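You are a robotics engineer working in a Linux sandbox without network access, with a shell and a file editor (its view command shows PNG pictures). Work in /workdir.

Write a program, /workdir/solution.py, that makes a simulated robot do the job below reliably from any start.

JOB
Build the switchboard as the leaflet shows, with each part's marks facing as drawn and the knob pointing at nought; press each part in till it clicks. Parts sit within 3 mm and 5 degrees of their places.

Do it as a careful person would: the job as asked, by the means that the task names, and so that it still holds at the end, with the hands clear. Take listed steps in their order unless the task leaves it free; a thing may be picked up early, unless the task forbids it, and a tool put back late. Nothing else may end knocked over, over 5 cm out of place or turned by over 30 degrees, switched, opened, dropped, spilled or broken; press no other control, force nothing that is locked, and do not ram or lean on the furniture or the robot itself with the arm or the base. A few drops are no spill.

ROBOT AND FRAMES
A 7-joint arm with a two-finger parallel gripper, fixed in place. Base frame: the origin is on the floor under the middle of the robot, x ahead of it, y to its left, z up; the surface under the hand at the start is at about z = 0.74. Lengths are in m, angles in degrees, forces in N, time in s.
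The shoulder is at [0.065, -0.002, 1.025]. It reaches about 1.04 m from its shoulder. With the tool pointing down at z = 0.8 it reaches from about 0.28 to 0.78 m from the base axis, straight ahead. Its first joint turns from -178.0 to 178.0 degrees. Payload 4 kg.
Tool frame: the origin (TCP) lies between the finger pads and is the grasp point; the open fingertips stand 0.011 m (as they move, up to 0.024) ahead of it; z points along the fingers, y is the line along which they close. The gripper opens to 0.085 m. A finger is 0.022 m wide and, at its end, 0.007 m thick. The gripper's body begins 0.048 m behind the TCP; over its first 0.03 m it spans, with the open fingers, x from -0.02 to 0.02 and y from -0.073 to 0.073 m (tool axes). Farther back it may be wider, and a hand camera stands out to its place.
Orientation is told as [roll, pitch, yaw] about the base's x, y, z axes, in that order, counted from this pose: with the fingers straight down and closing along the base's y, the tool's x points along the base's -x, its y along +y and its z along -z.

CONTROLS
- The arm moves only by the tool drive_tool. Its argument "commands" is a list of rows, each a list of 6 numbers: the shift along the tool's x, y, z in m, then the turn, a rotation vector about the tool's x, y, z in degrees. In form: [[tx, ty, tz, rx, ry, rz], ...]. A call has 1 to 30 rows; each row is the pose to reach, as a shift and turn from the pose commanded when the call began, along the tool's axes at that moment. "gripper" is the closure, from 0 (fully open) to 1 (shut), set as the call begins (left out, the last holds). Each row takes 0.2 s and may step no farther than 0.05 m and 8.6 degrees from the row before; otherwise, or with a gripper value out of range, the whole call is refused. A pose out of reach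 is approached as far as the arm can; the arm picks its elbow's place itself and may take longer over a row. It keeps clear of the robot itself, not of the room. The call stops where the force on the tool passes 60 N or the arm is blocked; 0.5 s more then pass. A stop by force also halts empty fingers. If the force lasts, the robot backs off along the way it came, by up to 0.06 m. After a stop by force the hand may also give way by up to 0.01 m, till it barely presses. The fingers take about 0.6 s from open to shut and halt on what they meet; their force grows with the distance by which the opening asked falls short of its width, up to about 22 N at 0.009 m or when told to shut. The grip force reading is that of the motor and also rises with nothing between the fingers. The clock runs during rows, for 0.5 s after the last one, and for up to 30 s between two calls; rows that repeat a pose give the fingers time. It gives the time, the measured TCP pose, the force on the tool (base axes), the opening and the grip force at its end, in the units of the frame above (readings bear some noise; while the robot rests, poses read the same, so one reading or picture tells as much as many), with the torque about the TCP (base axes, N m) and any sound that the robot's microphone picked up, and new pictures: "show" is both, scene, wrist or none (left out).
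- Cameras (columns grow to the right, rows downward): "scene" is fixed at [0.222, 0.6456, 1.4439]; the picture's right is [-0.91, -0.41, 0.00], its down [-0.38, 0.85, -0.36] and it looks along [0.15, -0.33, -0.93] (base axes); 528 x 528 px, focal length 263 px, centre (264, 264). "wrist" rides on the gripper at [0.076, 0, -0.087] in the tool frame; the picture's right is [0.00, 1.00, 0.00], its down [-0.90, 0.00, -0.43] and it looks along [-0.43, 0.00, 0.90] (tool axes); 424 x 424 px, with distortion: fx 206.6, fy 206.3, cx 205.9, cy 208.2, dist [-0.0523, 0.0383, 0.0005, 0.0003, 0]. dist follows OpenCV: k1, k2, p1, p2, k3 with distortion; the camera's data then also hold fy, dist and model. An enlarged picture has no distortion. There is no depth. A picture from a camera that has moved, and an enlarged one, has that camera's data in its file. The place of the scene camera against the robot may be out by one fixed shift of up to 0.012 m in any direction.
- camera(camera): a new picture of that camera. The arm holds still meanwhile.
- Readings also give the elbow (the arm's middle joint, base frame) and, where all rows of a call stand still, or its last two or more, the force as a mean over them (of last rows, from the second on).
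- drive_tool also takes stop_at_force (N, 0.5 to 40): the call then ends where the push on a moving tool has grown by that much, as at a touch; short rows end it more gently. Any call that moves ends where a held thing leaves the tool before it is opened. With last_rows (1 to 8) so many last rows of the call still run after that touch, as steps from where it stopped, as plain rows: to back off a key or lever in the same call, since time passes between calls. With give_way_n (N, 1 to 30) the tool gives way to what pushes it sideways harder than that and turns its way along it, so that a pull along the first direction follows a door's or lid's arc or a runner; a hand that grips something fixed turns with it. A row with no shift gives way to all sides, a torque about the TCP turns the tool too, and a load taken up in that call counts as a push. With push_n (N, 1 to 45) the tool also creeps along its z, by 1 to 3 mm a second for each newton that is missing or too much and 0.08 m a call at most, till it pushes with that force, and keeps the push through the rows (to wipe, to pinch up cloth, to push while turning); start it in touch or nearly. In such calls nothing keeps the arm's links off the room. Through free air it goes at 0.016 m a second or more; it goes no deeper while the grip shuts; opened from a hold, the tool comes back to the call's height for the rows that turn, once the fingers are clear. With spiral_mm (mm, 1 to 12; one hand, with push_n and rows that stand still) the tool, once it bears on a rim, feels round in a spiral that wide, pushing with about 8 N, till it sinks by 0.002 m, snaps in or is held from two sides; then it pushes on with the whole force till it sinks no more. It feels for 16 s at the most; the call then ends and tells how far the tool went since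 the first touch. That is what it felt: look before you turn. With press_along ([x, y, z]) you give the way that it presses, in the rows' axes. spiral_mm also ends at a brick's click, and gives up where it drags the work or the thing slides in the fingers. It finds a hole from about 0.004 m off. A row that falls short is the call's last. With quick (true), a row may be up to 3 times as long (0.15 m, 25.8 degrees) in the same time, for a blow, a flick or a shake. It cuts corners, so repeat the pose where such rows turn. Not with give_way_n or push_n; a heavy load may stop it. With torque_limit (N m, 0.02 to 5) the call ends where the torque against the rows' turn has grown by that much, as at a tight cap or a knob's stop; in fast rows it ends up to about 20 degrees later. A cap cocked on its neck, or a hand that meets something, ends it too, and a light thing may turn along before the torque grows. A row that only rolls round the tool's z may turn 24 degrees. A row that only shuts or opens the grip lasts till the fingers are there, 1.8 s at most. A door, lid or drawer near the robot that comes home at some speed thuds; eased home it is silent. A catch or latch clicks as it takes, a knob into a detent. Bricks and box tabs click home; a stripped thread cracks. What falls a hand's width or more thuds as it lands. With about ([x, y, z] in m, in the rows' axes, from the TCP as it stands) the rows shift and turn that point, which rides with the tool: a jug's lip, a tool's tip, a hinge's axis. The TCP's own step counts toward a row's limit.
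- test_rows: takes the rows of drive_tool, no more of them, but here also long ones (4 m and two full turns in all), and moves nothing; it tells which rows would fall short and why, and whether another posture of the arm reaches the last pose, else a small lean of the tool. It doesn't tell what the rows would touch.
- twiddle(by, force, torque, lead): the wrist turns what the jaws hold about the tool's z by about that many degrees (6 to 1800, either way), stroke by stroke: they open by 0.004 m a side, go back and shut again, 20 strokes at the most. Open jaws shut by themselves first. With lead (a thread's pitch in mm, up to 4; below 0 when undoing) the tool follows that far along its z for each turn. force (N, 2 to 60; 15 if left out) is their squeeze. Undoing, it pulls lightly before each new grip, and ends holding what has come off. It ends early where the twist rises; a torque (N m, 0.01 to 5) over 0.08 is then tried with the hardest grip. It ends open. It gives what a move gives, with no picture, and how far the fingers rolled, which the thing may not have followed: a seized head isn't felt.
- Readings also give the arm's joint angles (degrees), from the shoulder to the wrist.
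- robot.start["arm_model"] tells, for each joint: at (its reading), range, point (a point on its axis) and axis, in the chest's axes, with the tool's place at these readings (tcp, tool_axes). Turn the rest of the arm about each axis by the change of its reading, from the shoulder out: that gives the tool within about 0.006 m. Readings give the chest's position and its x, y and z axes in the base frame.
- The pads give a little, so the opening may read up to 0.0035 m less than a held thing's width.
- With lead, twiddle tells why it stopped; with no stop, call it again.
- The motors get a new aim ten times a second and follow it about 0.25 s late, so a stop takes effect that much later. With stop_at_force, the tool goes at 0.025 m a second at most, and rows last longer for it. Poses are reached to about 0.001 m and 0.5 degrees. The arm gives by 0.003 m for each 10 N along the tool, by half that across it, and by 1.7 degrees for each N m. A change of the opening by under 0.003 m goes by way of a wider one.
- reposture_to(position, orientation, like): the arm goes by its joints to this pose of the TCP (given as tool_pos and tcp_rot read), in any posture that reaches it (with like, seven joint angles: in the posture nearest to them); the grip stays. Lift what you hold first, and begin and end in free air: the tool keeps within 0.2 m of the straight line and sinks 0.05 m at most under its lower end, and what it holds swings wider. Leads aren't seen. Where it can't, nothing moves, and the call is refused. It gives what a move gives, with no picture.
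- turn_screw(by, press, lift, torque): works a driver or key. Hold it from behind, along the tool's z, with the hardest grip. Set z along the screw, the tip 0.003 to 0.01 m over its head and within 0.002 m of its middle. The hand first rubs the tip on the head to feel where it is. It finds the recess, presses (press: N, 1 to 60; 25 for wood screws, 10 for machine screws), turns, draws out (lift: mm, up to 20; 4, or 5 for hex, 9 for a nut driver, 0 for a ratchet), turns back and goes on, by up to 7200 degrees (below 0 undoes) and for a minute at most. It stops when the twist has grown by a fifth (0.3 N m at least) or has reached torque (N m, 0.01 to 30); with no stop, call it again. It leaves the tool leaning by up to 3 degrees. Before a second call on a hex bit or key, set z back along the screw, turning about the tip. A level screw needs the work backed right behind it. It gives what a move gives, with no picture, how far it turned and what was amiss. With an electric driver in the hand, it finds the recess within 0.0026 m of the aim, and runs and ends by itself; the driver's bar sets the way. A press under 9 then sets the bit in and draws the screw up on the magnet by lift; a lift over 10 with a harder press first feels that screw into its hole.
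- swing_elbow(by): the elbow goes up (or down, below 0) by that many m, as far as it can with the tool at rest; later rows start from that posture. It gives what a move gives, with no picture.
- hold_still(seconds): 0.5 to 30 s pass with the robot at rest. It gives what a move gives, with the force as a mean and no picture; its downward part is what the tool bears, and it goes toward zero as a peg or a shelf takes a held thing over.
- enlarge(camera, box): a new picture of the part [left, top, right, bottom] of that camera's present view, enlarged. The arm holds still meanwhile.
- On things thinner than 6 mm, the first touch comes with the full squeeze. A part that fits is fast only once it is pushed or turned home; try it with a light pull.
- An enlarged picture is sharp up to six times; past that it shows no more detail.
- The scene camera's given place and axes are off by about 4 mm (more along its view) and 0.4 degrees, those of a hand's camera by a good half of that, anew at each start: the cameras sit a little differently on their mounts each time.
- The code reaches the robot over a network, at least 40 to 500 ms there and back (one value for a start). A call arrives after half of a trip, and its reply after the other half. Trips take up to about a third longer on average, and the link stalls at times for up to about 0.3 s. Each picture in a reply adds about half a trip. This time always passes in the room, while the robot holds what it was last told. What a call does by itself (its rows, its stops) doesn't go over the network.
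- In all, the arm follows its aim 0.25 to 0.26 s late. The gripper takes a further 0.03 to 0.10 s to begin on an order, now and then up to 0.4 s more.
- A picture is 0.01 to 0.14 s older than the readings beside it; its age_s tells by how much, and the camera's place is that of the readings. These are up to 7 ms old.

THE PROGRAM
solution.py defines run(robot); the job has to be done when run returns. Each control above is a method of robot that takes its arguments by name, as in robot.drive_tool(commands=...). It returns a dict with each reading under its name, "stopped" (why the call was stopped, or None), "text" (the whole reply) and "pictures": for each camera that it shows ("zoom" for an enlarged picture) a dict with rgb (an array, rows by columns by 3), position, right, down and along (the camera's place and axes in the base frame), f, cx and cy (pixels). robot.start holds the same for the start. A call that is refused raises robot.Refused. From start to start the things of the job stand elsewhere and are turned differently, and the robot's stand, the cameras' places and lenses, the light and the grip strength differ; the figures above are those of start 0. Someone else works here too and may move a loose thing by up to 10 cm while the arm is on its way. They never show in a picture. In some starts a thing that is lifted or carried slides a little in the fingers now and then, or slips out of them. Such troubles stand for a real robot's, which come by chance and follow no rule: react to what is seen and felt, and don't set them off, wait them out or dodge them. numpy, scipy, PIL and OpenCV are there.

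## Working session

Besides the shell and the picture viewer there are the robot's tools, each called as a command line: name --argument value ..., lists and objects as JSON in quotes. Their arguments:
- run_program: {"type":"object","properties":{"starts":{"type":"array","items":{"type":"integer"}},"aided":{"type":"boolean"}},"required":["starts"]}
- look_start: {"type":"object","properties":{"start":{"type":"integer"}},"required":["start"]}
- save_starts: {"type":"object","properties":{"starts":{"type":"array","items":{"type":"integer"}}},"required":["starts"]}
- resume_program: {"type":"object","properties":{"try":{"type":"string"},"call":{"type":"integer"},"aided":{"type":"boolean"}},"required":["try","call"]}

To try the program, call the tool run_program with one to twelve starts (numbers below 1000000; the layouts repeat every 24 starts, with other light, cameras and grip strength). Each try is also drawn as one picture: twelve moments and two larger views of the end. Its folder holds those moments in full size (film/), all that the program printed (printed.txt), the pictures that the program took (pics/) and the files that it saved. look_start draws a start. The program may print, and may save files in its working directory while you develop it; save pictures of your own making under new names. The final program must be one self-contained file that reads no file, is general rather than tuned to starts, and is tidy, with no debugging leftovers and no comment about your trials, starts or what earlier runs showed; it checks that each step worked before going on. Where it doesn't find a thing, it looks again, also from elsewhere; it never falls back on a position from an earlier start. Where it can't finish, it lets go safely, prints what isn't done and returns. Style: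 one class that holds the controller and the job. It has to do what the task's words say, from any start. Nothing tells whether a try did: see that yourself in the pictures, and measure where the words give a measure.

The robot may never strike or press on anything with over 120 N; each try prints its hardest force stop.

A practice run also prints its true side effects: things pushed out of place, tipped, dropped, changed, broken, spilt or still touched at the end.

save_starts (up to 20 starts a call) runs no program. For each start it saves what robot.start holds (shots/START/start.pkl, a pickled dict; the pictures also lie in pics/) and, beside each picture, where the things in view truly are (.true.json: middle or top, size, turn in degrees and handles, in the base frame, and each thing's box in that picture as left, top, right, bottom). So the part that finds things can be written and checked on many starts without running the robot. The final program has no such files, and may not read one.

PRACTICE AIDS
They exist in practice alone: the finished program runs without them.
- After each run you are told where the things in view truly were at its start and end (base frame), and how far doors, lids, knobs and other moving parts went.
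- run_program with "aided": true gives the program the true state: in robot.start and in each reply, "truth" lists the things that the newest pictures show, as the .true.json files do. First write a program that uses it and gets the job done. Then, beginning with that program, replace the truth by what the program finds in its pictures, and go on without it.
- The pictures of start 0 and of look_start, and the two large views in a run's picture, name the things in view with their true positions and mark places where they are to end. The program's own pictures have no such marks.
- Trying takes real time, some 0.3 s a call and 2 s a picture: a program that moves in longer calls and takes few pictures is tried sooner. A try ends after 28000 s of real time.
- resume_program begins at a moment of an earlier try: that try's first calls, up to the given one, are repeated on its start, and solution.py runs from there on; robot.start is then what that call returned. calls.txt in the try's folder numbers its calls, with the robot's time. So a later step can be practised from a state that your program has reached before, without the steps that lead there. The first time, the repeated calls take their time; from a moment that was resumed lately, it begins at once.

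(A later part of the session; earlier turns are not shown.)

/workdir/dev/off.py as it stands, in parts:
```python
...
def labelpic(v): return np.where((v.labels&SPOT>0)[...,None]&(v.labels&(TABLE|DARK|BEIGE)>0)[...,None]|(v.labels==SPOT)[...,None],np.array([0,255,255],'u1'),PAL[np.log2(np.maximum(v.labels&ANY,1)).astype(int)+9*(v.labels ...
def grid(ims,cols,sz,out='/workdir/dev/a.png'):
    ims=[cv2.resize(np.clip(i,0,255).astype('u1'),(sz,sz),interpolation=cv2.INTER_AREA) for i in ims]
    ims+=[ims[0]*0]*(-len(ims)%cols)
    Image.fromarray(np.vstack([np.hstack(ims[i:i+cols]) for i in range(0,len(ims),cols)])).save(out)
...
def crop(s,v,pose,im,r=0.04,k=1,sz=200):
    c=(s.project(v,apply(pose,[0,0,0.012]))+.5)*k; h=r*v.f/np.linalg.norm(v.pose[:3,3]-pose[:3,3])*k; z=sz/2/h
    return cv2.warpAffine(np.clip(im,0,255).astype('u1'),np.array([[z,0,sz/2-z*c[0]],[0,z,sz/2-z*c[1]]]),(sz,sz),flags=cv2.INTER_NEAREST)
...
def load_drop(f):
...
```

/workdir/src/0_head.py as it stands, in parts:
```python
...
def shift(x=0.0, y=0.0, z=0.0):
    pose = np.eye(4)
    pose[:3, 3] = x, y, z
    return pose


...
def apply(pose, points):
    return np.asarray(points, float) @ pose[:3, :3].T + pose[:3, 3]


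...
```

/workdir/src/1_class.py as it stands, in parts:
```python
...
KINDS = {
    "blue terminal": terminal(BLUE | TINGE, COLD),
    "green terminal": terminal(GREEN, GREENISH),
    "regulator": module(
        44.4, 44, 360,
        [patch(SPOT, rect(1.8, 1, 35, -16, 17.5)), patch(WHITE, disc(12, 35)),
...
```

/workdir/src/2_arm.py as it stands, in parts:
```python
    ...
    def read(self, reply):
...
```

```bash
cd /workdir && cat src/7_job.py; cat dev/log.py; cat dev/e_inject.py; cat dev/inject.json
```

```text
    # ------------------------------------------------------------------ handling parts

    def close_look(self, name, pose):
        size = KINDS[name].size
        return self.look(apply(pose, [0, 0, 0.7 * size[2]]), np.hypot(*size[:2]) / 2 + 0.015)

    def hover(self, part, grasp):
        """Goes over a part and looks whether it and its neighbours still stand as planned for."""
        planned = part.pose
        self.travel(self.lifted(planned @ grasp.skew @ grasp.hold))
        self.open_to(grasp.opening)
        radius = 0.08 + KINDS[part.name].size[0] / 2
        self.notice(self.look(planned[:3, 3], radius), self.raised(planned, 0)[:3, 3], radius)
        return (any(other is part for other in self.loose) and self.is_near(part.pose, planned, 8 * MM, 10)
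                and self.clearance(part, part.pose @ grasp.skew, grasp) > 0)

    def take(self, part, grasp):
        """Grasps and lifts an upright part; gives the tool's pose in the part's frame, or None."""
        if not self.hover(part, grasp):
            log("  hover failed")
            return None
        poise = shift(z=max(self.table + POISED - part.pose[2, 3] - grasp.low, 0.02))
        self.settle(poise @ part.pose @ grasp.skew @ grasp.hold)
        view = self.close_look(part.name, part.pose)
        pose, share = self.fit([view], part.name, part.pose, (3 * MM, 3 * MM, 0, 0, 0, 4), (4, 2, 1, 0.6))
        log("  pre", inverse(part.pose) @ pose, share, keep=(view, part.name, pose))
        self.forget(part)
        if share < (0.35 if self.is_near(pose, part.pose, 2 * MM + 0.01 * KINDS[part.name].size[0], 3) else 0.7):
            return None
        part.pose = pose
        hold = self.pinch(pose @ grasp.skew, grasp)
        if hold is None:
            return None
        self.move(self.aloft(part.name, pose) @ grasp.skew @ hold, 0.02)
        return hold if self.holds() else None

    def pinch(self, pose, grasp):
        """Brings the fingers round a part and shuts them; gives the hold, or None."""
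        tool = pose @ grasp.hold
        back = self.aim[:3, 3] - tool[:3, 3]
        if self.move(shift(*3 * MM * back / np.linalg.norm(back)) @ tool, 0.005, stop_at_force=5)["stopped"]:
            log("  blocked", inverse(tool) @ self.tool)
            return None
        self.settle(tool)
        self.open_to(0)
        log("  grip", inverse(pose) @ self.tool @ inverse(grasp.hold), self.width - grasp.width)
        if abs(self.width - grasp.width) > grasp.leeway:
            self.open_to(grasp.opening)
            return None
        return grasp.hold @ from_row(as_row(inverse(tool) @ self.tool) * [1, 0, 1, 0, 1, 0])

    def holds(self):
        """Tells whether there is still a part between the fingers."""
        if self.reply["stopped"]:
            self.read(self.robot.hold_still(seconds=0.6))
        if self.width < 6 * MM: log("  LOST", self.reply["clock"], inverse(self.board) @ self.tool, self.sounds)
        return self.width > 6 * MM

    def carry(self, name, goal, hold):
        """Carries the part in the hand over a goal; tells whether it is still in the hand."""
        above = self.aloft(name, goal)
        path = self.swing(self.aim @ inverse(hold), above, hold)
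        if path is not None:
            self.drive(path)
        if self.holds() and not np.allclose(self.aim, above @ hold, atol=1e-4):
            log("  SHORT")
            self.reposture(above @ hold)
        return self.holds()

    def set_down(self, name, goal, hold, opening):
        """Carries the part in the hand to a place and sets it down gently."""
        self.move(self.aloft(name, self.aim @ inverse(hold)) @ hold, 0.01)
        if self.holds() and self.carry(name, goal, hold):
            self.settle(shift(z=0.02) @ goal @ hold)
            if self.holds():
                self.move(shift(z=-8 * MM) @ goal @ hold, 0.003, stop_at_force=3)
                log("  down", inverse(goal) @ self.tool @ inverse(hold))
                self.open_to(opening)

    def sits_well(self, name, hold):
        """Looks whether a part sits in the fingers as it was taken; it may have sunk a little."""
        pose = self.tool @ inverse(hold)
        view = self.close_look(name, pose)
        lean = 2 if KINDS[name].size[0] > 0.1 else 0
        now, share = max((self.fit([view], name, shift(z=-sunk * MM) @ pose, (0, MM, 3 * MM, lean, lean, 1),
                                   (4, 2, 1, 0.6)) for sunk in (0, 4)), key=lambda fit: fit[1])
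        log("  hand", inverse(pose) @ now, share, keep=(view, name, pose))
        return share > 0.33

    def press_in(self, name, seat, hold, height, short):
        """Lowers the part in the hand into its seat; tells whether it clicked in."""
        def clicked():
            log("  touch", inverse(seat) @ self.tool @ inverse(hold), self.sounds)
            return self.sounds[-1:] == ["snap"] and left() < short + 8 * MM

        def left():
            return (inverse(seat) @ self.tool @ inverse(hold))[2, 3]

        self.settle(self.raised(seat, height) @ hold)
        self.sounds.clear()
        if not self.holds() or not self.sits_well(name, hold):
            return False
        for force in (8, 8, 12, 16):
            self.move(shift(z=-6 * MM) @ seat @ hold, 0.004, stop_at_force=force)
            if self.width > 6 * MM and not clicked() and (not short or left() > short + 2.5 * MM):
                self.drive([self.aim] * 6, push_n=force + 4, spiral_mm=3)
                log("  SPIRAL")
            if clicked():
                return True
            if self.width < 6 * MM:
                return False
            if left() < short + 2.5 * MM:
                hold, short = self.grip_higher(seat, shift(z=short + (5 if short else 1.2) * MM) @ hold), 0
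            else:
                self.move(self.raised(seat, height) @ hold, 0.01)
                self.settle(self.raised(seat, height) @ hold)
        return False

    def grip_higher(self, pose, hold):
        """Takes a new grip on a part that is all but home, in case the fingertips bear on something."""
        log("  HIGHER")
        self.open_to(self.width + 5 * MM)
        self.settle(pose @ hold)
        self.open_to(0)
        return hold

    def fit_in(self, part, grasp, seat, height):
        """Takes a part to its seat and presses it in; one that does not click is put back."""
        hold = self.take(part, grasp)
        if hold is None or not self.carry(part.name, seat, hold):
            return False
        if self.press_in(part.name, seat, hold, height, grasp.short):
            self.open_to(self.width + 7 * MM)
            self.rise()
            if self.sounds[-1] == "pop":
                return False
            self.fitted.append(SimpleNamespace(name=part.name, pose=seat))
            return True
        if self.holds():
            log("  BACK")
            self.set_down(part.name, part.pose, hold, grasp.opening)
        return False

    def find_room(self, part, margin, planner):
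        """The first plan that a planner makes for a spot that proves to be bare, or None."""
        for spot in self.free_spots(part, margin):
            plan = planner(spot)
            if plan and (part.name == "frame" or self.is_bare(part, plan[1])):
                return plan
        return None

    def bring_near(self, part, seat):
        """Moves a part that cannot be fitted from where it stands to a better spot."""
        plan = self.find_room(part, 0.03, lambda spot: self.plan_staging(part, spot, seat))
        if plan is None:
            self.forget(part)
            self.rescue(part)
            return
        grasp, goal = plan
        log(" stage", self.polar(part.pose @ grasp.skew @ grasp.hold).round(2), part.name, yaw_of(grasp.skew), grasp.width)
        hold = self.take(part, grasp)
        if hold is not None:
            self.set_down(part.name, goal, hold, grasp.width + 14 * MM)

    def rescue(self, part):
        """Picks up a part, however it lies, and stands or lays it on a free spot."""
        plan = self.find_room(part, 0.08, lambda spot: self.plan_rescue(part, spot))
        if plan is None:
            raise Stuck(f"the {part.name} lies where the fingers cannot get at it")
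        grasp, goal = plan
        ready = part.pose @ grasp.hold @ shift(z=-RUN_UP)
        log(" RESCUE", part.name, self.polar(ready).round(2), self.polar(goal @ grasp.hold).round(2), grasp.width, grasp.opening, goal[2, :3].round(1))
        self.travel(self.lifted(ready))
        self.open_to(grasp.opening)
        if self.move(ready, 0.005, stop_at_force=5)["stopped"]:
            return
        hold = self.pinch(part.pose, grasp)
        if hold is not None and not self.move(shift(z=0.05) @ self.aim, 0.005, stop_at_force=12)["stopped"]:
            self.set_down(part.name, goal, hold, grasp.width + 14 * MM)
        else:
            log("  CAUGHT", self.reply["stopped"], self.sounds[-3:])
            self.open_to(grasp.opening)
            self.move(self.aim @ shift(z=-RUN_UP), 0.005, stop_at_force=8)

    # ------------------------------------------------------------------ the job

    def fetch(self, name):
        """Looks under the hand, and then farther, till all loose parts of a kind are known and upright."""
        searches = 0
        for _ in range(10):
            point = apply(self.tool, [0, 0, TIP[1][0]])
            self.look_round(name, point)
            part = self.seek(name, point) if self.lacking(name) else None
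            searches += part is None
            if part is not None:
                self.rescue(part)
            elif searches == 2 or not self.lacking(name):
                return

    def choose(self, name):
        """The surest and nearest loose part of a kind."""
        if not any(part.name == name for part in self.loose):
            self.fetch(name)
        parts = [part for part in self.loose if part.name == name]
        if not parts:
            raise Stuck(f"the {name} was not found")
        return max(parts, key=lambda part: min(part.score, 0.7) - 0.1 * self.polar(part.pose @ TOOL_DOWN)[1])

    def attempt(self, name, seat, height, tried):
        """Does the next thing toward fitting a part; tells whether it is in.

        A part that has failed twice from the same place is examined and set down anew.
        """
        part = self.choose(name)
        tried.append(part.pose)
        if sum(self.is_near(part.pose, pose, 5 * MM, 360) for pose in tried) % 3 == 0:
            self.forget(part)
            fallen = self.examine(name, part.pose[:3, 3])
            if fallen is not None:
                self.rescue(fallen)
        elif plan := self.plan_fitting(part, seat):
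            log(name, self.reply["clock"], part.score, self.polar(part.pose @ plan[0].hold).round(2))
            if self.fit_in(part, *plan, height):
                return True
        else:
            self.bring_near(part, seat)
        self.fetch(name)
        return False

    def install(self, name, seat, height):
        tried, troubles = [], []
        while len(tried) < 20 and len(troubles) < 3:
            try:
                if self.attempt(name, seat, height, tried):
                    return
            except (Stuck, self.robot.Refused) as trouble:
                log("  TROUBLE", trouble)
                troubles.append(str(trouble))
                self.retire()
        raise Stuck(troubles[-1] if troubles else f"the {name} does not click in")

    def retire(self):
        """Lowers what is in the hand till it rests on something, lets go and lifts the hand clear."""
        self.read(self.robot.hold_still(seconds=0.6))
        self.settle(self.tool)
        if self.shut and self.holds():
            self.move(shift(z=-TRAVEL - 0.03) @ self.lifted(self.aim), 0.004, stop_at_force=3)
            self.open_to(self.width + 10 * MM)
        self.rise()

    def inspect(self):
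        """Looks at the finished board; gives those of the knob and the cover that do not sit as drawn."""
        view = self.view_from_above(self.board[:3, 3], 0.33, 0.15)
        log("DONE", keep=(view, "cover", self.board))
        faults = []
        for part in self.fitted[-2:]:
            pose, share = self.fit([view], part.name, part.pose, (2 * MM, 2 * MM, 0, 0, 0, 4))
            if share < 0.3 or not self.is_near(pose, part.pose, 3 * MM, 5):
                faults.append(part.name)
        return faults

    def build(self):
        try:
            self.find_box()
            log("box", self.board, self.mount_error)
            self.survey()
            log([(part.name[:6], round(part.score, 2)) for part in self.loose], state=self)
            for name, place, height in STEPS:
                self.install(name, self.board @ shift(*MM * np.array(place)), height * MM)
            faults = self.inspect()
            print("Not as drawn: " + ", ".join(faults) if faults else "The switchboard is built.")
        except (Stuck, self.robot.Refused) as trouble:
            print(f"Stopped: {trouble}. Not fitted:", ", ".join(name for name, _, _ in STEPS[len(self.fitted):]))
            with suppress(self.robot.Refused):
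                self.retire()


def run(robot):
    Switchboard(robot).build()


_KEPT=[]
def log(*items, keep=None, state=None, case=None):
    import pickle
    if state: pickle.dump({k:getattr(state,k) for k in ('loose','board','table','mount_error','table_colour','mount')},open('state.pkl','wb'))
    out=[]
    for x in items:
        if isinstance(x,np.ndarray) and x.shape==(4,4): out.append('['+' '.join('%.1f'%v for v in as_row(x)*[1e3,1e3,1e3,1,1,1])+']')
        elif isinstance(x,float): out.append('%.3g'%x)
        else: out.append(str(x))
    if case:
        s,views,part,point=case; _KEPT.append(1); out.append('case%03d'%len(_KEPT))
        pickle.dump(dict(name=part.name,part=part,point=point,truth=None,where='',views=[dict(vars(v),rgb=v.rgb.astype('f2')) for v in views],**{k:getattr(s,k) for k in ('loose','fitted','board','table','mount_error','table_colour','mount')}),open('case%03d.pkl'%len(_KEPT),'wb'))
    with open('log.txt','a') as f: f.write(' '.join(out)+'\n')
    if keep and keep[0]:
        v=keep[0]; _KEPT.append(1)
        pickle.dump((items[0].strip(),dict(vars(v),rgb=v.rgb.astype('f2')),*keep[1:]),open('keep%03d.pkl'%len(_KEPT),'wb'))


def run(robot):
    import os, json
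    st=int(os.getcwd().split('start')[-1]); rng=np.random.default_rng(st); done=set()
    names=json.load(open('/workdir/dev/inject.json'))[str(st)]
    class Clumsy(Switchboard):
        def drop(self,poses):
            self.drive(poses,gripper=float(np.interp(self.width+0.012,*CLOSURE))); self.open_to(0)
        def due(self,name,where):
            if name+':'+where in names:
                names.remove(name+':'+where); log('  INJECTED',name,where); return True
        def carry(self,name,goal,hold):
            path=self.swing(self.aim@inverse(hold),self.aloft(name,goal),hold)
            on_board=self.gap_to('box',self.board,goal[:3,3])<0
            if path and on_board and self.due(name,'near'):
                k=max(len(path)-int(rng.integers(2,5)),0)
                if k: self.drive(path[:k])
                if self.holds(): self.drop(path[k:k+2])
                return False
            if path and self.due(name,'way'):
                k=int(rng.integers(0,len(path)))
                if k: self.drive(path[:k])
                if self.holds(): self.drop(path[k:k+2])
                return False
            ok=super().carry(name,goal,hold)
            if ok and on_board and self.due(name,'over'): self.drop([self.aim]); return False
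            return ok
        def sits_well(self,name,hold):
            if self.due(name,'seat'): self.drop([self.aim]); return False
            return super().sits_well(name,hold)
    Clumsy(robot).build()
{"72":["blue terminal:seat","green terminal:over","frame:seat","regulator:seat","rocker:seat","fuse carrier:seat","knob:seat","cover:seat"],
 "73":["green terminal:seat","frame:over","frame:over","socket:over","usb:over","fuse carrier:over","knob:over","cover:over"],
 "74":["frame:near","regulator:near","rocker:near","rocker:near","bell push:near","fuse carrier:near","knob:near","cover:near"],
 "75":["frame:way","socket:way","socket:near","rocker:near","indicator:near","fuse carrier:way","knob:way","cover:way"]}
```

```bash
cd /workdir && cat dev/off.py; for f in t15 t20 t21 t11 vc ls; do echo "--- $f"; cat dev/$f.py; done; ls runs | tr '\n' ' '; nproc; ls runs/028*/case*
```

```text
"""offline helpers: build a Switchboard without robot, load views of a run"""
import glob,json,pickle,sys,re
from PIL import Image
exec(''.join(open(f).read() for f in sorted(glob.glob('/workdir/src/*.py'))))
def log(*a,**k): pass
def board(start):
    return Switchboard(SimpleNamespace(start=pickle.load(open(f'/workdir/shots/{start%24}/start.pkl','rb'))))
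def view(s,f,width=0.085):
    c=json.load(open(f[:-4]+'.json')); c['rgb']=np.array(Image.open(f).convert('RGB'))
    s.tool=s.camera_pose(c)@inverse(s.mount); s.width=width
    return s.as_view(c)
def truth(start):
    return json.load(open(f'/workdir/shots/{start%24}/pics/000_scene.true.json'))['things']
PAL=np.array([[110,80,50],[255,255,255],[0,0,0],[255,0,0],[255,128,0],[255,255,0],[0,200,0],[0,80,255],[170,190,140],[255,0,255]],'u1')
def labelpic(v): return np.where((v.labels&SPOT>0)[...,None]&(v.labels&(TABLE|DARK|BEIGE)>0)[...,None]|(v.labels==SPOT)[...,None],np.array([0,255,255],'u1'),PAL[np.log2(np.maximum(v.labels&ANY,1)).astype(int)+9*(v.labels==0)])
def grid(ims,cols,sz,out='/workdir/dev/a.png'):
    ims=[cv2.resize(np.clip(i,0,255).astype('u1'),(sz,sz),interpolation=cv2.INTER_AREA) for i in ims]
    ims+=[ims[0]*0]*(-len(ims)%cols)
    Image.fromarray(np.vstack([np.hstack(ims[i:i+cols]) for i in range(0,len(ims),cols)])).save(out)
def overlay(s,v,name,pose,reach=1.0,k=2,gain=1.3):
    im=cv2.resize(np.clip(v.rgb*gain,0,255).astype('u1'),None,fx=k,fy=k,interpolation=cv2.INTER_CUBIC)
    for o in KINDS[name].edges:
        P,px,n,f=s.trace(v,o,pose,reach); uv=s.project(v,apply(pose,P)); r=abs(((uv-px)*n).sum(1))
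        for p,ff,rr in zip(uv,f,r): cv2.circle(im,tuple(((p+.5)*k-.5).round().astype(int)),2,(0,255,0) if ff and rr<0.4 else (255,255,0) if ff else (255,0,0),-1)
    return im
def kept(d):
    out=[]
    for f in sorted(glob.glob(d+'/keep*.pkl')):
        tag,v,name,pose=pickle.load(open(f,'rb'))[:4]; v=SimpleNamespace(**v); v.rgb=v.rgb.astype('f4'); out.append((tag,v,name,pose))
    return out
def kfit(s,v,name,pose,slack,reaches=(2.5,1.2,0.6)):
    s.mount_error=inverse(v.told)@v.pose; return s.fit([v],name,pose,slack,reaches)
def mm(T): return np.round(as_row(T)*[1e3,1e3,1e3,1,1,1],2)
def replay(d):
    """board with calibration of a run (from its log) and the list of its zoom pictures"""
    st=int(d.rstrip('/').split('start')[-1]); s=board(st)
    line=[l for l in open(d+'/log.txt') if l.startswith('box')][0]
    B,E=[np.array(x.split(),float)*[1e-3,1e-3,1e-3,1,1,1] for x in re.findall(r'\[(.*?)\]',line)[:2]]
    c=json.load(open(d+'/pics/000_wrist.json'))
    s.board=from_row(B); s.table=B[2]
    fs=sorted(glob.glob(d+'/pics/*zoom.png')); view(s,fs[0]); s.mount_error=from_row(E)
    return s,fs
def resurvey(d):
    s,fs=replay(d); k=len(fs)
    # survey pictures: the 12 whose camera looks at the survey points
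    for x,y in SURVEY:
        P=apply(s.board,[x,y,0]); want=s.viewpoint(P,0.4)
        if want is None: print('no view',x,y); continue
        for f in fs[:30]:
            c=json.load(open(f[:-4]+'.json'))
            if np.linalg.norm(np.array(c['position'])-(want@s.mount)[:3,3])<0.004:
                s.notice(view(s,f),P,0.22); break
    return s
NM={'green earth terminal':'green terminal','blue neutral terminal':'blue terminal','grid frame':'frame','socket module':'socket','rocker switch':'rocker','fan regulator':'regulator','red indicator':'indicator','usb module':'usb','regulator knob':'knob','cover plate':'cover'}
def true_parts(st): return [SimpleNamespace(name=NM.get(t['name'],t['name']),pose=shift(*t['centre'][:2],0.74)@turn(z=t['yaw']),score=1.0) for t in truth(st)]
def survey_views(d):
    s,fs=replay(d); out=[]
    for x,y in SURVEY:
        P=apply(s.board,[x,y,0]); want=s.viewpoint(P,0.4)
        if want is None: continue
        for f in fs[:30]:
            c=json.load(open(f[:-4]+'.json'))
            if np.linalg.norm(np.array(c['position'])-(want@s.mount)[:3,3])<0.004: out.append((view(s,f),P)); break
    return s,out
def crop(s,v,pose,im,r=0.04,k=1,sz=200):
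    c=(s.project(v,apply(pose,[0,0,0.012]))+.5)*k; h=r*v.f/np.linalg.norm(v.pose[:3,3]-pose[:3,3])*k; z=sz/2/h
    return cv2.warpAffine(np.clip(im,0,255).astype('u1'),np.array([[z,0,sz/2-z*c[0]],[0,z,sz/2-z*c[1]]]),(sz,sz),flags=cv2.INTER_NEAREST)
def load_state(d):
    s=board(int(d.rstrip('/').split('start')[-1])); vars(s).update(pickle.load(open(d+'/state.pkl','rb')))
    for p in s.loose: p.confirmed=True
    return s
def load_drop(f):
    d=pickle.load(open(f,'rb')); s=board(int(f.split('start')[-1].split('/')[0]))
    for k in ('loose','fitted','board','table','mount_error','table_colour','mount'): setattr(s,k,d[k])
    V=[SimpleNamespace(**v) for v in d['views']]
    for v in V:
        v.rgb=v.rgb.astype('f4'); dist=(v.pose[2,3]-s.table-0.03)/max(-v.pose[2,2],0.3); v.labels=s.label(v.rgb,v.labels>0,int(0.007*v.f/dist)*2+1)
    T=[t for t in (d['truth'] or []) if NM.get(t['name'],t['name'])==d['name']]
    known=[p.pose[:3,3] for p in s.loose+s.fitted if p.name==d['name']]
    T=[t for t in T if all(np.linalg.norm(np.array(t['centre'][:2])-k[:2])>0.004 for k in known)]
    t=min(T,key=lambda t:np.linalg.norm(np.array(t['centre'])-d['point'])) if T else None
    return s,d,V,t
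def wire(s,v,name,pose,k=2,gain=1.3,im=None):
    if im is None: im=cv2.resize(np.clip(v.rgb*gain,0,255).astype('u1'),None,fx=k,fy=k,interpolation=cv2.INTER_CUBIC)
    for i,b in enumerate(KINDS[name].blocks):
        B=skin([b],np.linalg.norm(KINDS[name].size)/50); eye=apply(inverse(pose),v.pose[:3,3])
        m=B.on_edge&(((eye-B.points)*B.normals).max(1)>0)
        for p in s.project(v,apply(pose,B.points[m])): cv2.circle(im,tuple(((p+.5)*k-.5).round().astype(int)),1,(255,0,0) if i==0 else (0,255,0),-1)
    return im
--- t15
exec(open('dev/off.py').read())
import time
from multiprocessing import Pool
F=sorted(glob.glob('runs/025_*/drop*.pkl'))
def job(i):
    s,d,V,t=load_drop(F[i]); n=d['name']; t0=time.time(); big=KINDS[n].size[0]>.1
    # earlier drops of this run count as known things where they were located
    L=[s.compare(v) for v in V]; st=s.strays(V[0],n,d['point']-[0,0,.02],0.25 if big else .16)
    if t: st=[np.array(t['centre'])+[.015,-.015,0]]
    if not st: return '%d %s no strays'%(i,n),[V[0].rgb*0]*2
    p=s.locate(n,V,L,st[0]); pose,sc=p.pose,p.score
    if pose is None: return '%d %s none'%(i,n),[V[0].rgb*0]*2
    c=apply(pose,[0,0,KINDS[n].size[2]/2]); r=0.2 if big else 0.05
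    msg='%d %s %.2f up %s err %s %.0fs'%(i,n,sc,pose[2,:3].round(2),t and ((c-t['centre'])*1e3).round(),time.time()-t0)
    return msg,[crop(s,v,shift(*c-[0,0,.012]),wire(s,v,n,pose),r,2) for v in V[:2]]
if __name__=='__main__':
    R=Pool(2).map(job,[int(a) for a in sys.argv[1:]] or range(len(F)),1)
    print('\n'.join(r[0] for r in R)); grid([x for r in R for x in r[1]],8,200)
--- t20
"""cache located poses of run 025"""
exec(open('dev/off.py').read())
from multiprocessing import Pool
F=sorted(glob.glob('runs/025_*/drop*.pkl'))
def job(i):
    s,d,V,t=load_drop(F[i]); n=d['name']; big=KINDS[n].size[0]>.1
    L=[s.compare(v) for v in V]; st=s.strays(V[0],n,d['point']-[0,0,.02],0.25 if big else .16)
    if t: st=[np.array(t['centre'])+[.015,-.015,0]]
    if not st: return None
    return max((s.locate(n,V,L,x) for x in st),key=lambda p:p.score)
if __name__=='__main__':
    R=Pool(2).map(job,range(len(F)),1); pickle.dump(R,open('dev/located.pkl','wb'))
--- t21
"""rescue plans for the located drops"""
exec(open('dev/off.py').read())
import time
from multiprocessing import Pool
F=sorted(glob.glob('runs/025_*/drop*.pkl')); P=pickle.load(open('dev/located.pkl','rb'))
def job(i):
    p=P[i]
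    if p is None or p.score<0.35: return '%d none'%i
    s,d,V,t=load_drop(F[i]); t0=time.time(); pl=None
    for k,sp in enumerate(s.free_spots(p,0.08)[:3]):
        pl=s.plan_rescue(p,sp)
        if pl: break
    m='%d %s %s %.2f z%.0f r%.2f up %s: '%(i,p.name,d['where'],p.score,(p.pose[2,3]-s.table)*1e3,s.polar(p.pose@TOOL_DOWN)[1],p.pose[2,:3].round(1))
    if pl:
        g,goal=pl; m+='spot%d w%.0f/%.0f cost%.1f lean %.0f->%.0f tw %.0f->%.0f goal %s gap %.0f'%(k,g.width*1e3,g.opening*1e3,g.cost,lean_of(p.pose@g.hold),lean_of(goal@g.hold),s.polar(p.pose@g.hold)[3],s.polar(goal@g.hold)[3],goal[2,:3].round().astype(int),1e3*s.clearance(p,p.pose,g))
    else:
        G=s.pinches(p); m+='FAIL %d pinches, %d clear, %d ok'%(len(G),sum(s.clearance(p,p.pose,g)>MM for g in G),sum(bool(s.can_pinch(p,g)) for g in G))
    return m+' %.0fs'%(time.time()-t0)
if __name__=='__main__':
    print('\n'.join(Pool(2).map(job,[int(a) for a in sys.argv[1:]] or range(len(F)),1)))
--- t11
"""planner coverage: every step of saved states, with the part moved at random by up to 10 cm"""
exec(open('dev/off.py').read())
from multiprocessing import Pool
import time
def gap(s,a,b):
    return min(s.gap_to(p.name,p.pose,apply(q.pose,spread(rect(*KINDS[q.name].size[:2]/2/MM,0),40)[0] if q.name!='knob' else disc(15,0))).min() for p,q in ((a,b),(b,a)))
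def job(a):
    d,seed=a; rng=np.random.default_rng(seed); s=load_state(d); out=[]; n=0
    s.loose=[p for p in s.loose if p.score>0.5 or 'term' in p.name]
    for name,place,h in STEPS:
        c=[p for p in s.loose if p.name==name]; seat=s.board@shift(*MM*np.array(place))
        if c:
            p=max(c,key=lambda p:p.score); p0=p.pose
            for _ in range(200*(seed>0)):
                a=rng.uniform(0,7); p.pose=shift(*rng.uniform(.03,.1)*np.array([np.cos(a),np.sin(a)]))@p0@turn(z=rng.uniform(-20,20))
                loc=apply(inverse(s.board),p.pose[:3,3])
                if s.polar(p.pose@TOOL_DOWN)[1]<0.9 and -0.37<loc[1]<0.24 and all(gap(s,p,o)>0.005 for o in s.loose+[SimpleNamespace(name='box',pose=s.board)] if o is not p): break
                p.pose=p0
            t0=time.time(); pl=s.plan_fitting(p,seat); n+=1
            if pl is None:
                for sp in s.free_spots(p,0.03)[:3]:
                    pl=s.plan_staging(p,sp,seat)
                    if pl: break
            if pl is None or time.time()-t0>12: out.append('%s %d %s %s r%.2f tw%.0f %s near %s %.0fs'%(d[-2:],seed,'FAIL' if pl is None else 'slow',name,*s.polar(p.pose@TOOL_DOWN)[[1,3]],mm(inverse(s.board)@p.pose)[[0,1,5]].round(),[(o.name[:5],int(1e3*gap(s,p,o))) for o in s.loose+[SimpleNamespace(name='box',pose=s.board)] if o is not p and gap(s,p,o)<0.03],time.time()-t0))
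            s.forget(p)
        s.fitted.append(SimpleNamespace(name=name,pose=seat))
    return n,out
if __name__=='__main__':
    ds=[d[:-10] for d in sorted(glob.glob(sys.argv[1]+'/state.pkl'))]
    R=Pool(2).map(job,[(d,k) for d in ds for k in range(int(sys.argv[2]),int(sys.argv[3]))],1)
    print(sum(r[0] for r in R)); print('\n'.join(x for r in R for x in r[1]))
--- vc
"""show examine cases: python3 dev/vc.py run/caseNNN.pkl ..."""
exec(open('dev/off.py').read())
ims=[]
for f in sys.argv[1:]:
    s,d,V,t=load_drop(f); p=d['part']; c=apply(p.pose,[0,0,KINDS[p.name].size[2]/2]); r=0.2 if KINDS[p.name].size[0]>.1 else 0.06
    print(f,p.name,round(p.score,2),mm(inverse(s.board)@p.pose),'axes',(inverse(s.board)@p.pose)[:3,:3].T.round(2).tolist())
    row=[crop(s,v,shift(*c-[0,0,.012]),wire(s,v,p.name,p.pose),r,2,350) for v in V[:4]]
    ims+=row+[row[0]*0]*(4-len(row))
grid(ims,4,350)
--- ls
"""compact log: python3 dev/ls.py runs/020*  -> only unusual lines"""
import sys,re,numpy as np
for d in sys.argv[1:]:
    print('==',d); cur=''; n=0; sp=0
    for l in open(d+'/log.txt'):
        l=l.rstrip(); v=[np.array(x.split(),float) for x in re.findall(r'\[([-\d. e+]+)\]',l)]
        w=l.split()
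        if l.startswith('box'): print(l.split(']')[0]); continue
        if l.startswith('[('): print('  weak',[x for x in eval(l) if x[1]<0.65],len(eval(l))); continue
        if l.startswith(' stage'): cur=l; print(' stage',v[0][[1,3,4,5]],' '.join(l.split(']')[1].split())); continue
        if not l.startswith(' ') and not l.startswith('DONE'): cur=' '.join(w[:3]); n+=1; continue
        odd=True
        if w[0]=='pre': odd=abs(v[0]).max()>2 or float(w[-1])<0.6
        elif w[0]=='grip': odd=abs(v[0]).max()>1.2 or abs(float(w[-1]))>0.0015
        elif w[0]=='hand': odd=abs(v[0]).max()>2 or float(w[-1])<0.55
        elif w[0]=='touch': odd='snap' in l and abs(v[0][2])>2.5
        elif w[0]=='SPIRAL': sp+=1; odd=False
        elif w[0] in('round','HIGHER'): odd=False
        elif w[0]=='down': odd=abs(v[0]).max()>3
        if odd: print('  ',cur[:16],'|',re.sub(' +',' ',l.strip())[:130])
    print('  picks',n,'spirals',sp)
002_start1 004_start10 005_start10 006_start10 007_start10 008_start10 009_start10 010_start0 010_start2 011_start0 011_start11 011_start13 011_start19 011_start20 011_start22 011_start4 011_start6 012_start10 013_start10 014_start10 015_start10 016_start10 017_start10 018_start11 018_start4 019_start10 020_start24 020_start27 020_start29 020_start31 021_start25 021_start26 021_start28 021_start30 021_start32 021_start33 021_start35 021_start36 021_start37 021_start51 022_start28 022_start36 022_start51 023_start38 023_start39 023_start40 023_start41 023_start42 023_start43 023_start44 023_start45 023_start49 023_start50 023_start54 023_start56 024_start39 024_start40 024_start49 024_start56 025_start60 025_start61 025_start62 025_start63 025_start64 025_start65 026_start0 027_start66 027_start68 027_start70 027_start71 028_start72 028_start73 028_start74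 028_start75 2
runs/028_start72/case004.pkl
runs/028_start72/case011.pkl
runs/028_start72/case021.pkl
runs/028_start72/case028.pkl
runs/028_start72/case041.pkl
runs/028_start72/case072.pkl
runs/028_start72/case079.pkl
runs/028_start73/case017.pkl
runs/028_start73/case026.pkl
runs/028_start73/case049.pkl
runs/028_start73/case068.pkl
runs/028_start73/case075.pkl
runs/028_start74/case016.pkl
runs/028_start74/case027.pkl
runs/028_start74/case031.pkl
runs/028_start74/case034.pkl
runs/028_start74/case039.pkl
runs/028_start75/case015.pkl
runs/028_start75/case024.pkl
runs/028_start75/case026.pkl
runs/028_start75/case028.pkl
runs/028_start75/case030.pkl
runs/028_start75/case032.pkl
runs/028_start75/case035.pkl
runs/028_start75/case037.pkl
runs/028_start75/case039.pkl
runs/028_start75/case041.pkl
runs/028_start75/case045.pkl
runs/028_start75/case047.pkl
runs/028_start75/case049.pkl
runs/028_start75/case051.pkl
runs/028_start75/case053.pkl
runs/028_start75/case056.pkl
runs/028_start75/case058.pkl
runs/028_start75/case060.pkl
runs/028_start75/case064.pkl
runs/028_start75/case066.pkl
runs/028_start75/case068.pkl
runs/028_start75/case070.pkl
runs/028_start75/case079.pkl
runs/028_start75/case081.pkl
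runs/028_start75/case083.pkl
runs/028_start75/case085.pkl
runs/028_start75/case087.pkl
runs/028_start75/case089.pkl
runs/028_start75/case091.pkl
runs/028_start75/case093.pkl
runs/028_start75/case095.pkl
runs/028_start75/case097.pkl
runs/028_start75/case100.pkl
runs/028_start75/case102.pkl
runs/028_start75/case104.pkl
runs/028_start75/case106.pkl
runs/028_start75/case108.pkl
runs/028_start75/case110.pkl
runs/028_start75/case115.pkl
runs/028_start75/case118.pkl
runs/028_start75/case139.pkl
runs/028_start75/case141.pkl
runs/028_start75/case150.pkl
runs/028_start75/case161.pkl
runs/028_start75/case164.pkl
```

```bash
cd /workdir && grep -n "EXAMINE\|RESCUE\|INJECTED\|TROUBLE\|CAUGHT\|LOST" runs/028_start75/log.txt | cut -c1-130 | head -90
cat > dev/t24.py <<'E'
exec(open('dev/off.py').read())
ims=[]
for f in sys.argv[1:]:
    s,d,V,t=load_drop(f); p=d['part']; c=apply(p.pose,[0,0,KINDS[p.name].size[2]/2])
    for v in V[:3]:
        ims+= [crop(s,v,shift(*c-[0,0,.012]),v.rgb*1.3,0.055,1,260),crop(s,v,shift(*c-[0,0,.012]),labelpic(v),0.055,1,260)]
grid(ims,6,260)
E
python3 dev/t24.py runs/028_start75/case024.pkl runs/028_start75/case079.pkl runs/028_start75/case115.pkl
```

```text
35:  INJECTED frame way
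38:  EXAMINE frame 1.58 [-88.2 63.0 46.3 -0.5 0.7 44.0] case015
39: RESCUE frame [ -5.51   0.65   0.85 139.63   0.41   0.78] [-14.42   0.6    0.81  74.55  -0.     0.  ] 0.042 0.054 [0. 0. 1.]
61:  INJECTED socket near
64:  EXAMINE socket 0.373 [-52.3 12.9 52.7 -60.3 -3.2 -8.1] case024
66:  EXAMINE socket 0.377 [-51.8 13.0 50.8 -5.6 88.6 147.0] case026
68:  EXAMINE socket 0.338 [-52.6 13.4 49.9 -2.3 87.9 151.8] case028
70:  EXAMINE socket 0.365 [-53.3 10.4 52.3 -1.5 91.9 147.3] case030
72:  EXAMINE socket 0.39 [-53.0 13.2 51.0 -2.8 88.3 149.9] case032
75:  EXAMINE socket 0.382 [-52.3 12.1 52.3 -4.8 86.6 145.7] case035
77:  EXAMINE socket 0.33 [-52.6 13.8 52.1 -60.2 -0.9 -3.9] case037
79:  EXAMINE socket 0.348 [-53.3 12.6 50.9 -48.0 -48.0 -85.3] case039
81:  EXAMINE socket 0.369 [-52.5 12.3 51.5 -5.1 87.8 148.6] case041
85:  INJECTED socket way
88:  EXAMINE socket 0.319 [-53.2 12.4 49.5 -48.2 -48.4 -84.9] case045
90:  EXAMINE socket 0.352 [-53.4 10.8 51.1 -63.4 -0.5 -5.5] case047
92:  EXAMINE socket 0.367 [-53.3 13.0 50.4 -60.9 -0.9 -4.5] case049
94:  EXAMINE socket 0.382 [-51.7 10.3 52.0 -47.7 -53.6 -89.3] case051
96:  EXAMINE socket 0.312 [-53.5 9.5 49.4 -52.3 52.4 72.8] case053
99:  EXAMINE socket 0.366 [-51.5 11.6 51.8 -45.3 -52.6 -90.7] case056
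101:  EXAMINE socket 0.364 [-51.9 12.8 51.8 -44.5 -50.2 -86.4] case058
103:  EXAMINE socket 0.353 [-53.4 11.7 51.6 -48.0 -49.6 -85.7] case060
110:  EXAMINE socket 0.363 [-52.4 11.9 50.7 -3.0 88.3 148.2] case064
112:  EXAMINE socket 0.366 [-52.9 11.4 51.0 -62.5 -2.8 -8.0] case066
114:  EXAMINE socket 0.363 [-53.6 13.4 49.9 1.4 88.7 152.8] case068
116:  EXAMINE socket 0.417 [-53.1 14.1 48.7 -47.0 -47.9 -86.2] case070
117: RESCUE socket [-8.67  0.63  0.86  4.5  -3.12 -0.14] [ 23.28   0.59   0.77   6.85   7.16 -59.57] 0.0446 0.0566 [0. 0. 1.]
142:  INJECTED rocker near
145:  EXAMINE rocker 0.313 [-31.8 13.0 46.6 -9.2 85.4 146.5] case079
147:  EXAMINE rocker 0.303 [-32.8 12.3 48.6 -62.1 -8.2 -12.5] case081
149:  EXAMINE rocker 0.313 [-32.8 13.4 49.4 -59.9 -7.1 -13.0] case083
151:  EXAMINE rocker 0.298 [-33.8 13.4 49.7 -60.5 -4.5 -12.7] case085
153:  EXAMINE rocker 0.307 [-31.3 14.8 46.8 -16.0 84.9 149.1] case087
155:  EXAMINE rocker 0.297 [-30.8 13.6 48.5 -60.7 -9.4 -6.9] case089
157:  EXAMINE rocker 0.331 [-30.1 13.9 46.7 -59.0 -11.1 -7.4] case091
159:  EXAMINE rocker 0.277 [-31.3 14.0 48.5 -14.2 85.9 149.5] case093
161:  EXAMINE rocker 0.287 [-31.6 14.0 46.7 -59.5 -9.6 -4.5] case095
163:  EXAMINE rocker 0.311 [-33.9 13.3 48.0 -60.5 -6.6 -14.3] case097
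166:  EXAMINE rocker 0.287 [-33.0 12.9 47.5 -60.3 -8.1 -12.2] case100
168:  EXAMINE rocker 0.307 [-32.1 12.8 48.8 -60.5 -7.9 -11.0] case102
170:  EXAMINE rocker 0.324 [-30.4 14.0 46.5 -59.7 -11.1 -7.3] case104
172:  EXAMINE rocker 0.311 [-33.7 12.8 46.9 -9.9 83.9 143.6] case106
174:  EXAMINE rocker 0.286 [-31.3 13.2 49.4 -59.7 -9.5 -12.8] case108
176:  EXAMINE rocker 0.323 [-29.5 14.1 48.8 -58.6 -13.8 -11.9] case110
203:  EXAMINE rocker 0.562 [-34.2 47.1 67.8 -81.1 -0.9 -0.1] case115
204: RESCUE rocker [ -6.1    0.65   0.86  93.04 -44.66 -12.33] [ 23.81   0.59   0.77   6.33   4.96 -44.73] 0.039 0.051 [-1.  0.  0
206:  LOST 2.38e+03 [-387.4 -45.7 110.1 -69.4 -119.5 -28.8] ['thud']
207:  LOST 2.38e+03 [-387.4 -45.7 110.1 -69.4 -119.5 -28.8] ['thud']
211:  EXAMINE rocker 1.35 [-372.8 -37.6 10.5 -36.9 82.1 36.4] case118
212: RESCUE rocker [ 17.64   0.62   0.81 -60.6   23.85  14.84] [ 25.2    0.58   0.77 -55.07 -49.19 -34.36] 0.0446 0.0566 [0. 0. 1.
291:  INJECTED indicator near
294:  EXAMINE indicator 0.166 [19.6 44.5 25.7 21.6 -22.8 -131.8] case139
296:  EXAMINE indicator 0.661 [-33.8 -31.6 63.7 6.8 -1.7 172.1] case141
297: RESCUE indicator [-12.67   0.56   0.9  -84.95   4.64  -0.4 ] [ 10.68   0.56   0.79 -40.54   0.     0.  ] 0.0446 0.0566 [0. 0.
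322:  INJECTED fuse carrier way
325:  EXAMINE fuse carrier 0.773 [34.9 -14.4 60.3 -63.3 -1.4 1.6] case150
326: RESCUE fuse carrier [-17.32   0.62   0.86  19.48  -1.38   2.99] [-35.38   0.45   0.76  95.52  59.72   5.77] 0.014 0.026 [0. 0
334:  LOST 3e+03 [-72.9 -42.6 115.0 180.0 1.0 0.0] ['snap']
335:  LOST 3e+03 [-72.9 -42.6 115.0 180.0 1.0 0.0] ['snap']
361:  EXAMINE fuse carrier 0.782 [58.0 -372.8 24.4 168.8 60.5 3.6] case161
362: RESCUE fuse carrier [-45.28   0.35   0.81  -5.73   2.74  42.96] [-41.18   0.45   0.77 -78.68 -44.12  -8.83] 0.025 0.037 [1. 0
367:  EXAMINE fuse carrier 1.24 [152.8 -249.2 6.4 19.3 82.4 -23.1] case164
368: RESCUE fuse carrier [-49.93   0.48   0.79 112.09  49.56  21.33] [-39.9    0.47   0.77  40.03 -19.3   22.97] 0.03 0.042 [0. 0.
388:  INJECTED knob way
399:  INJECTED cover way
```

View /workdir/dev/a.png

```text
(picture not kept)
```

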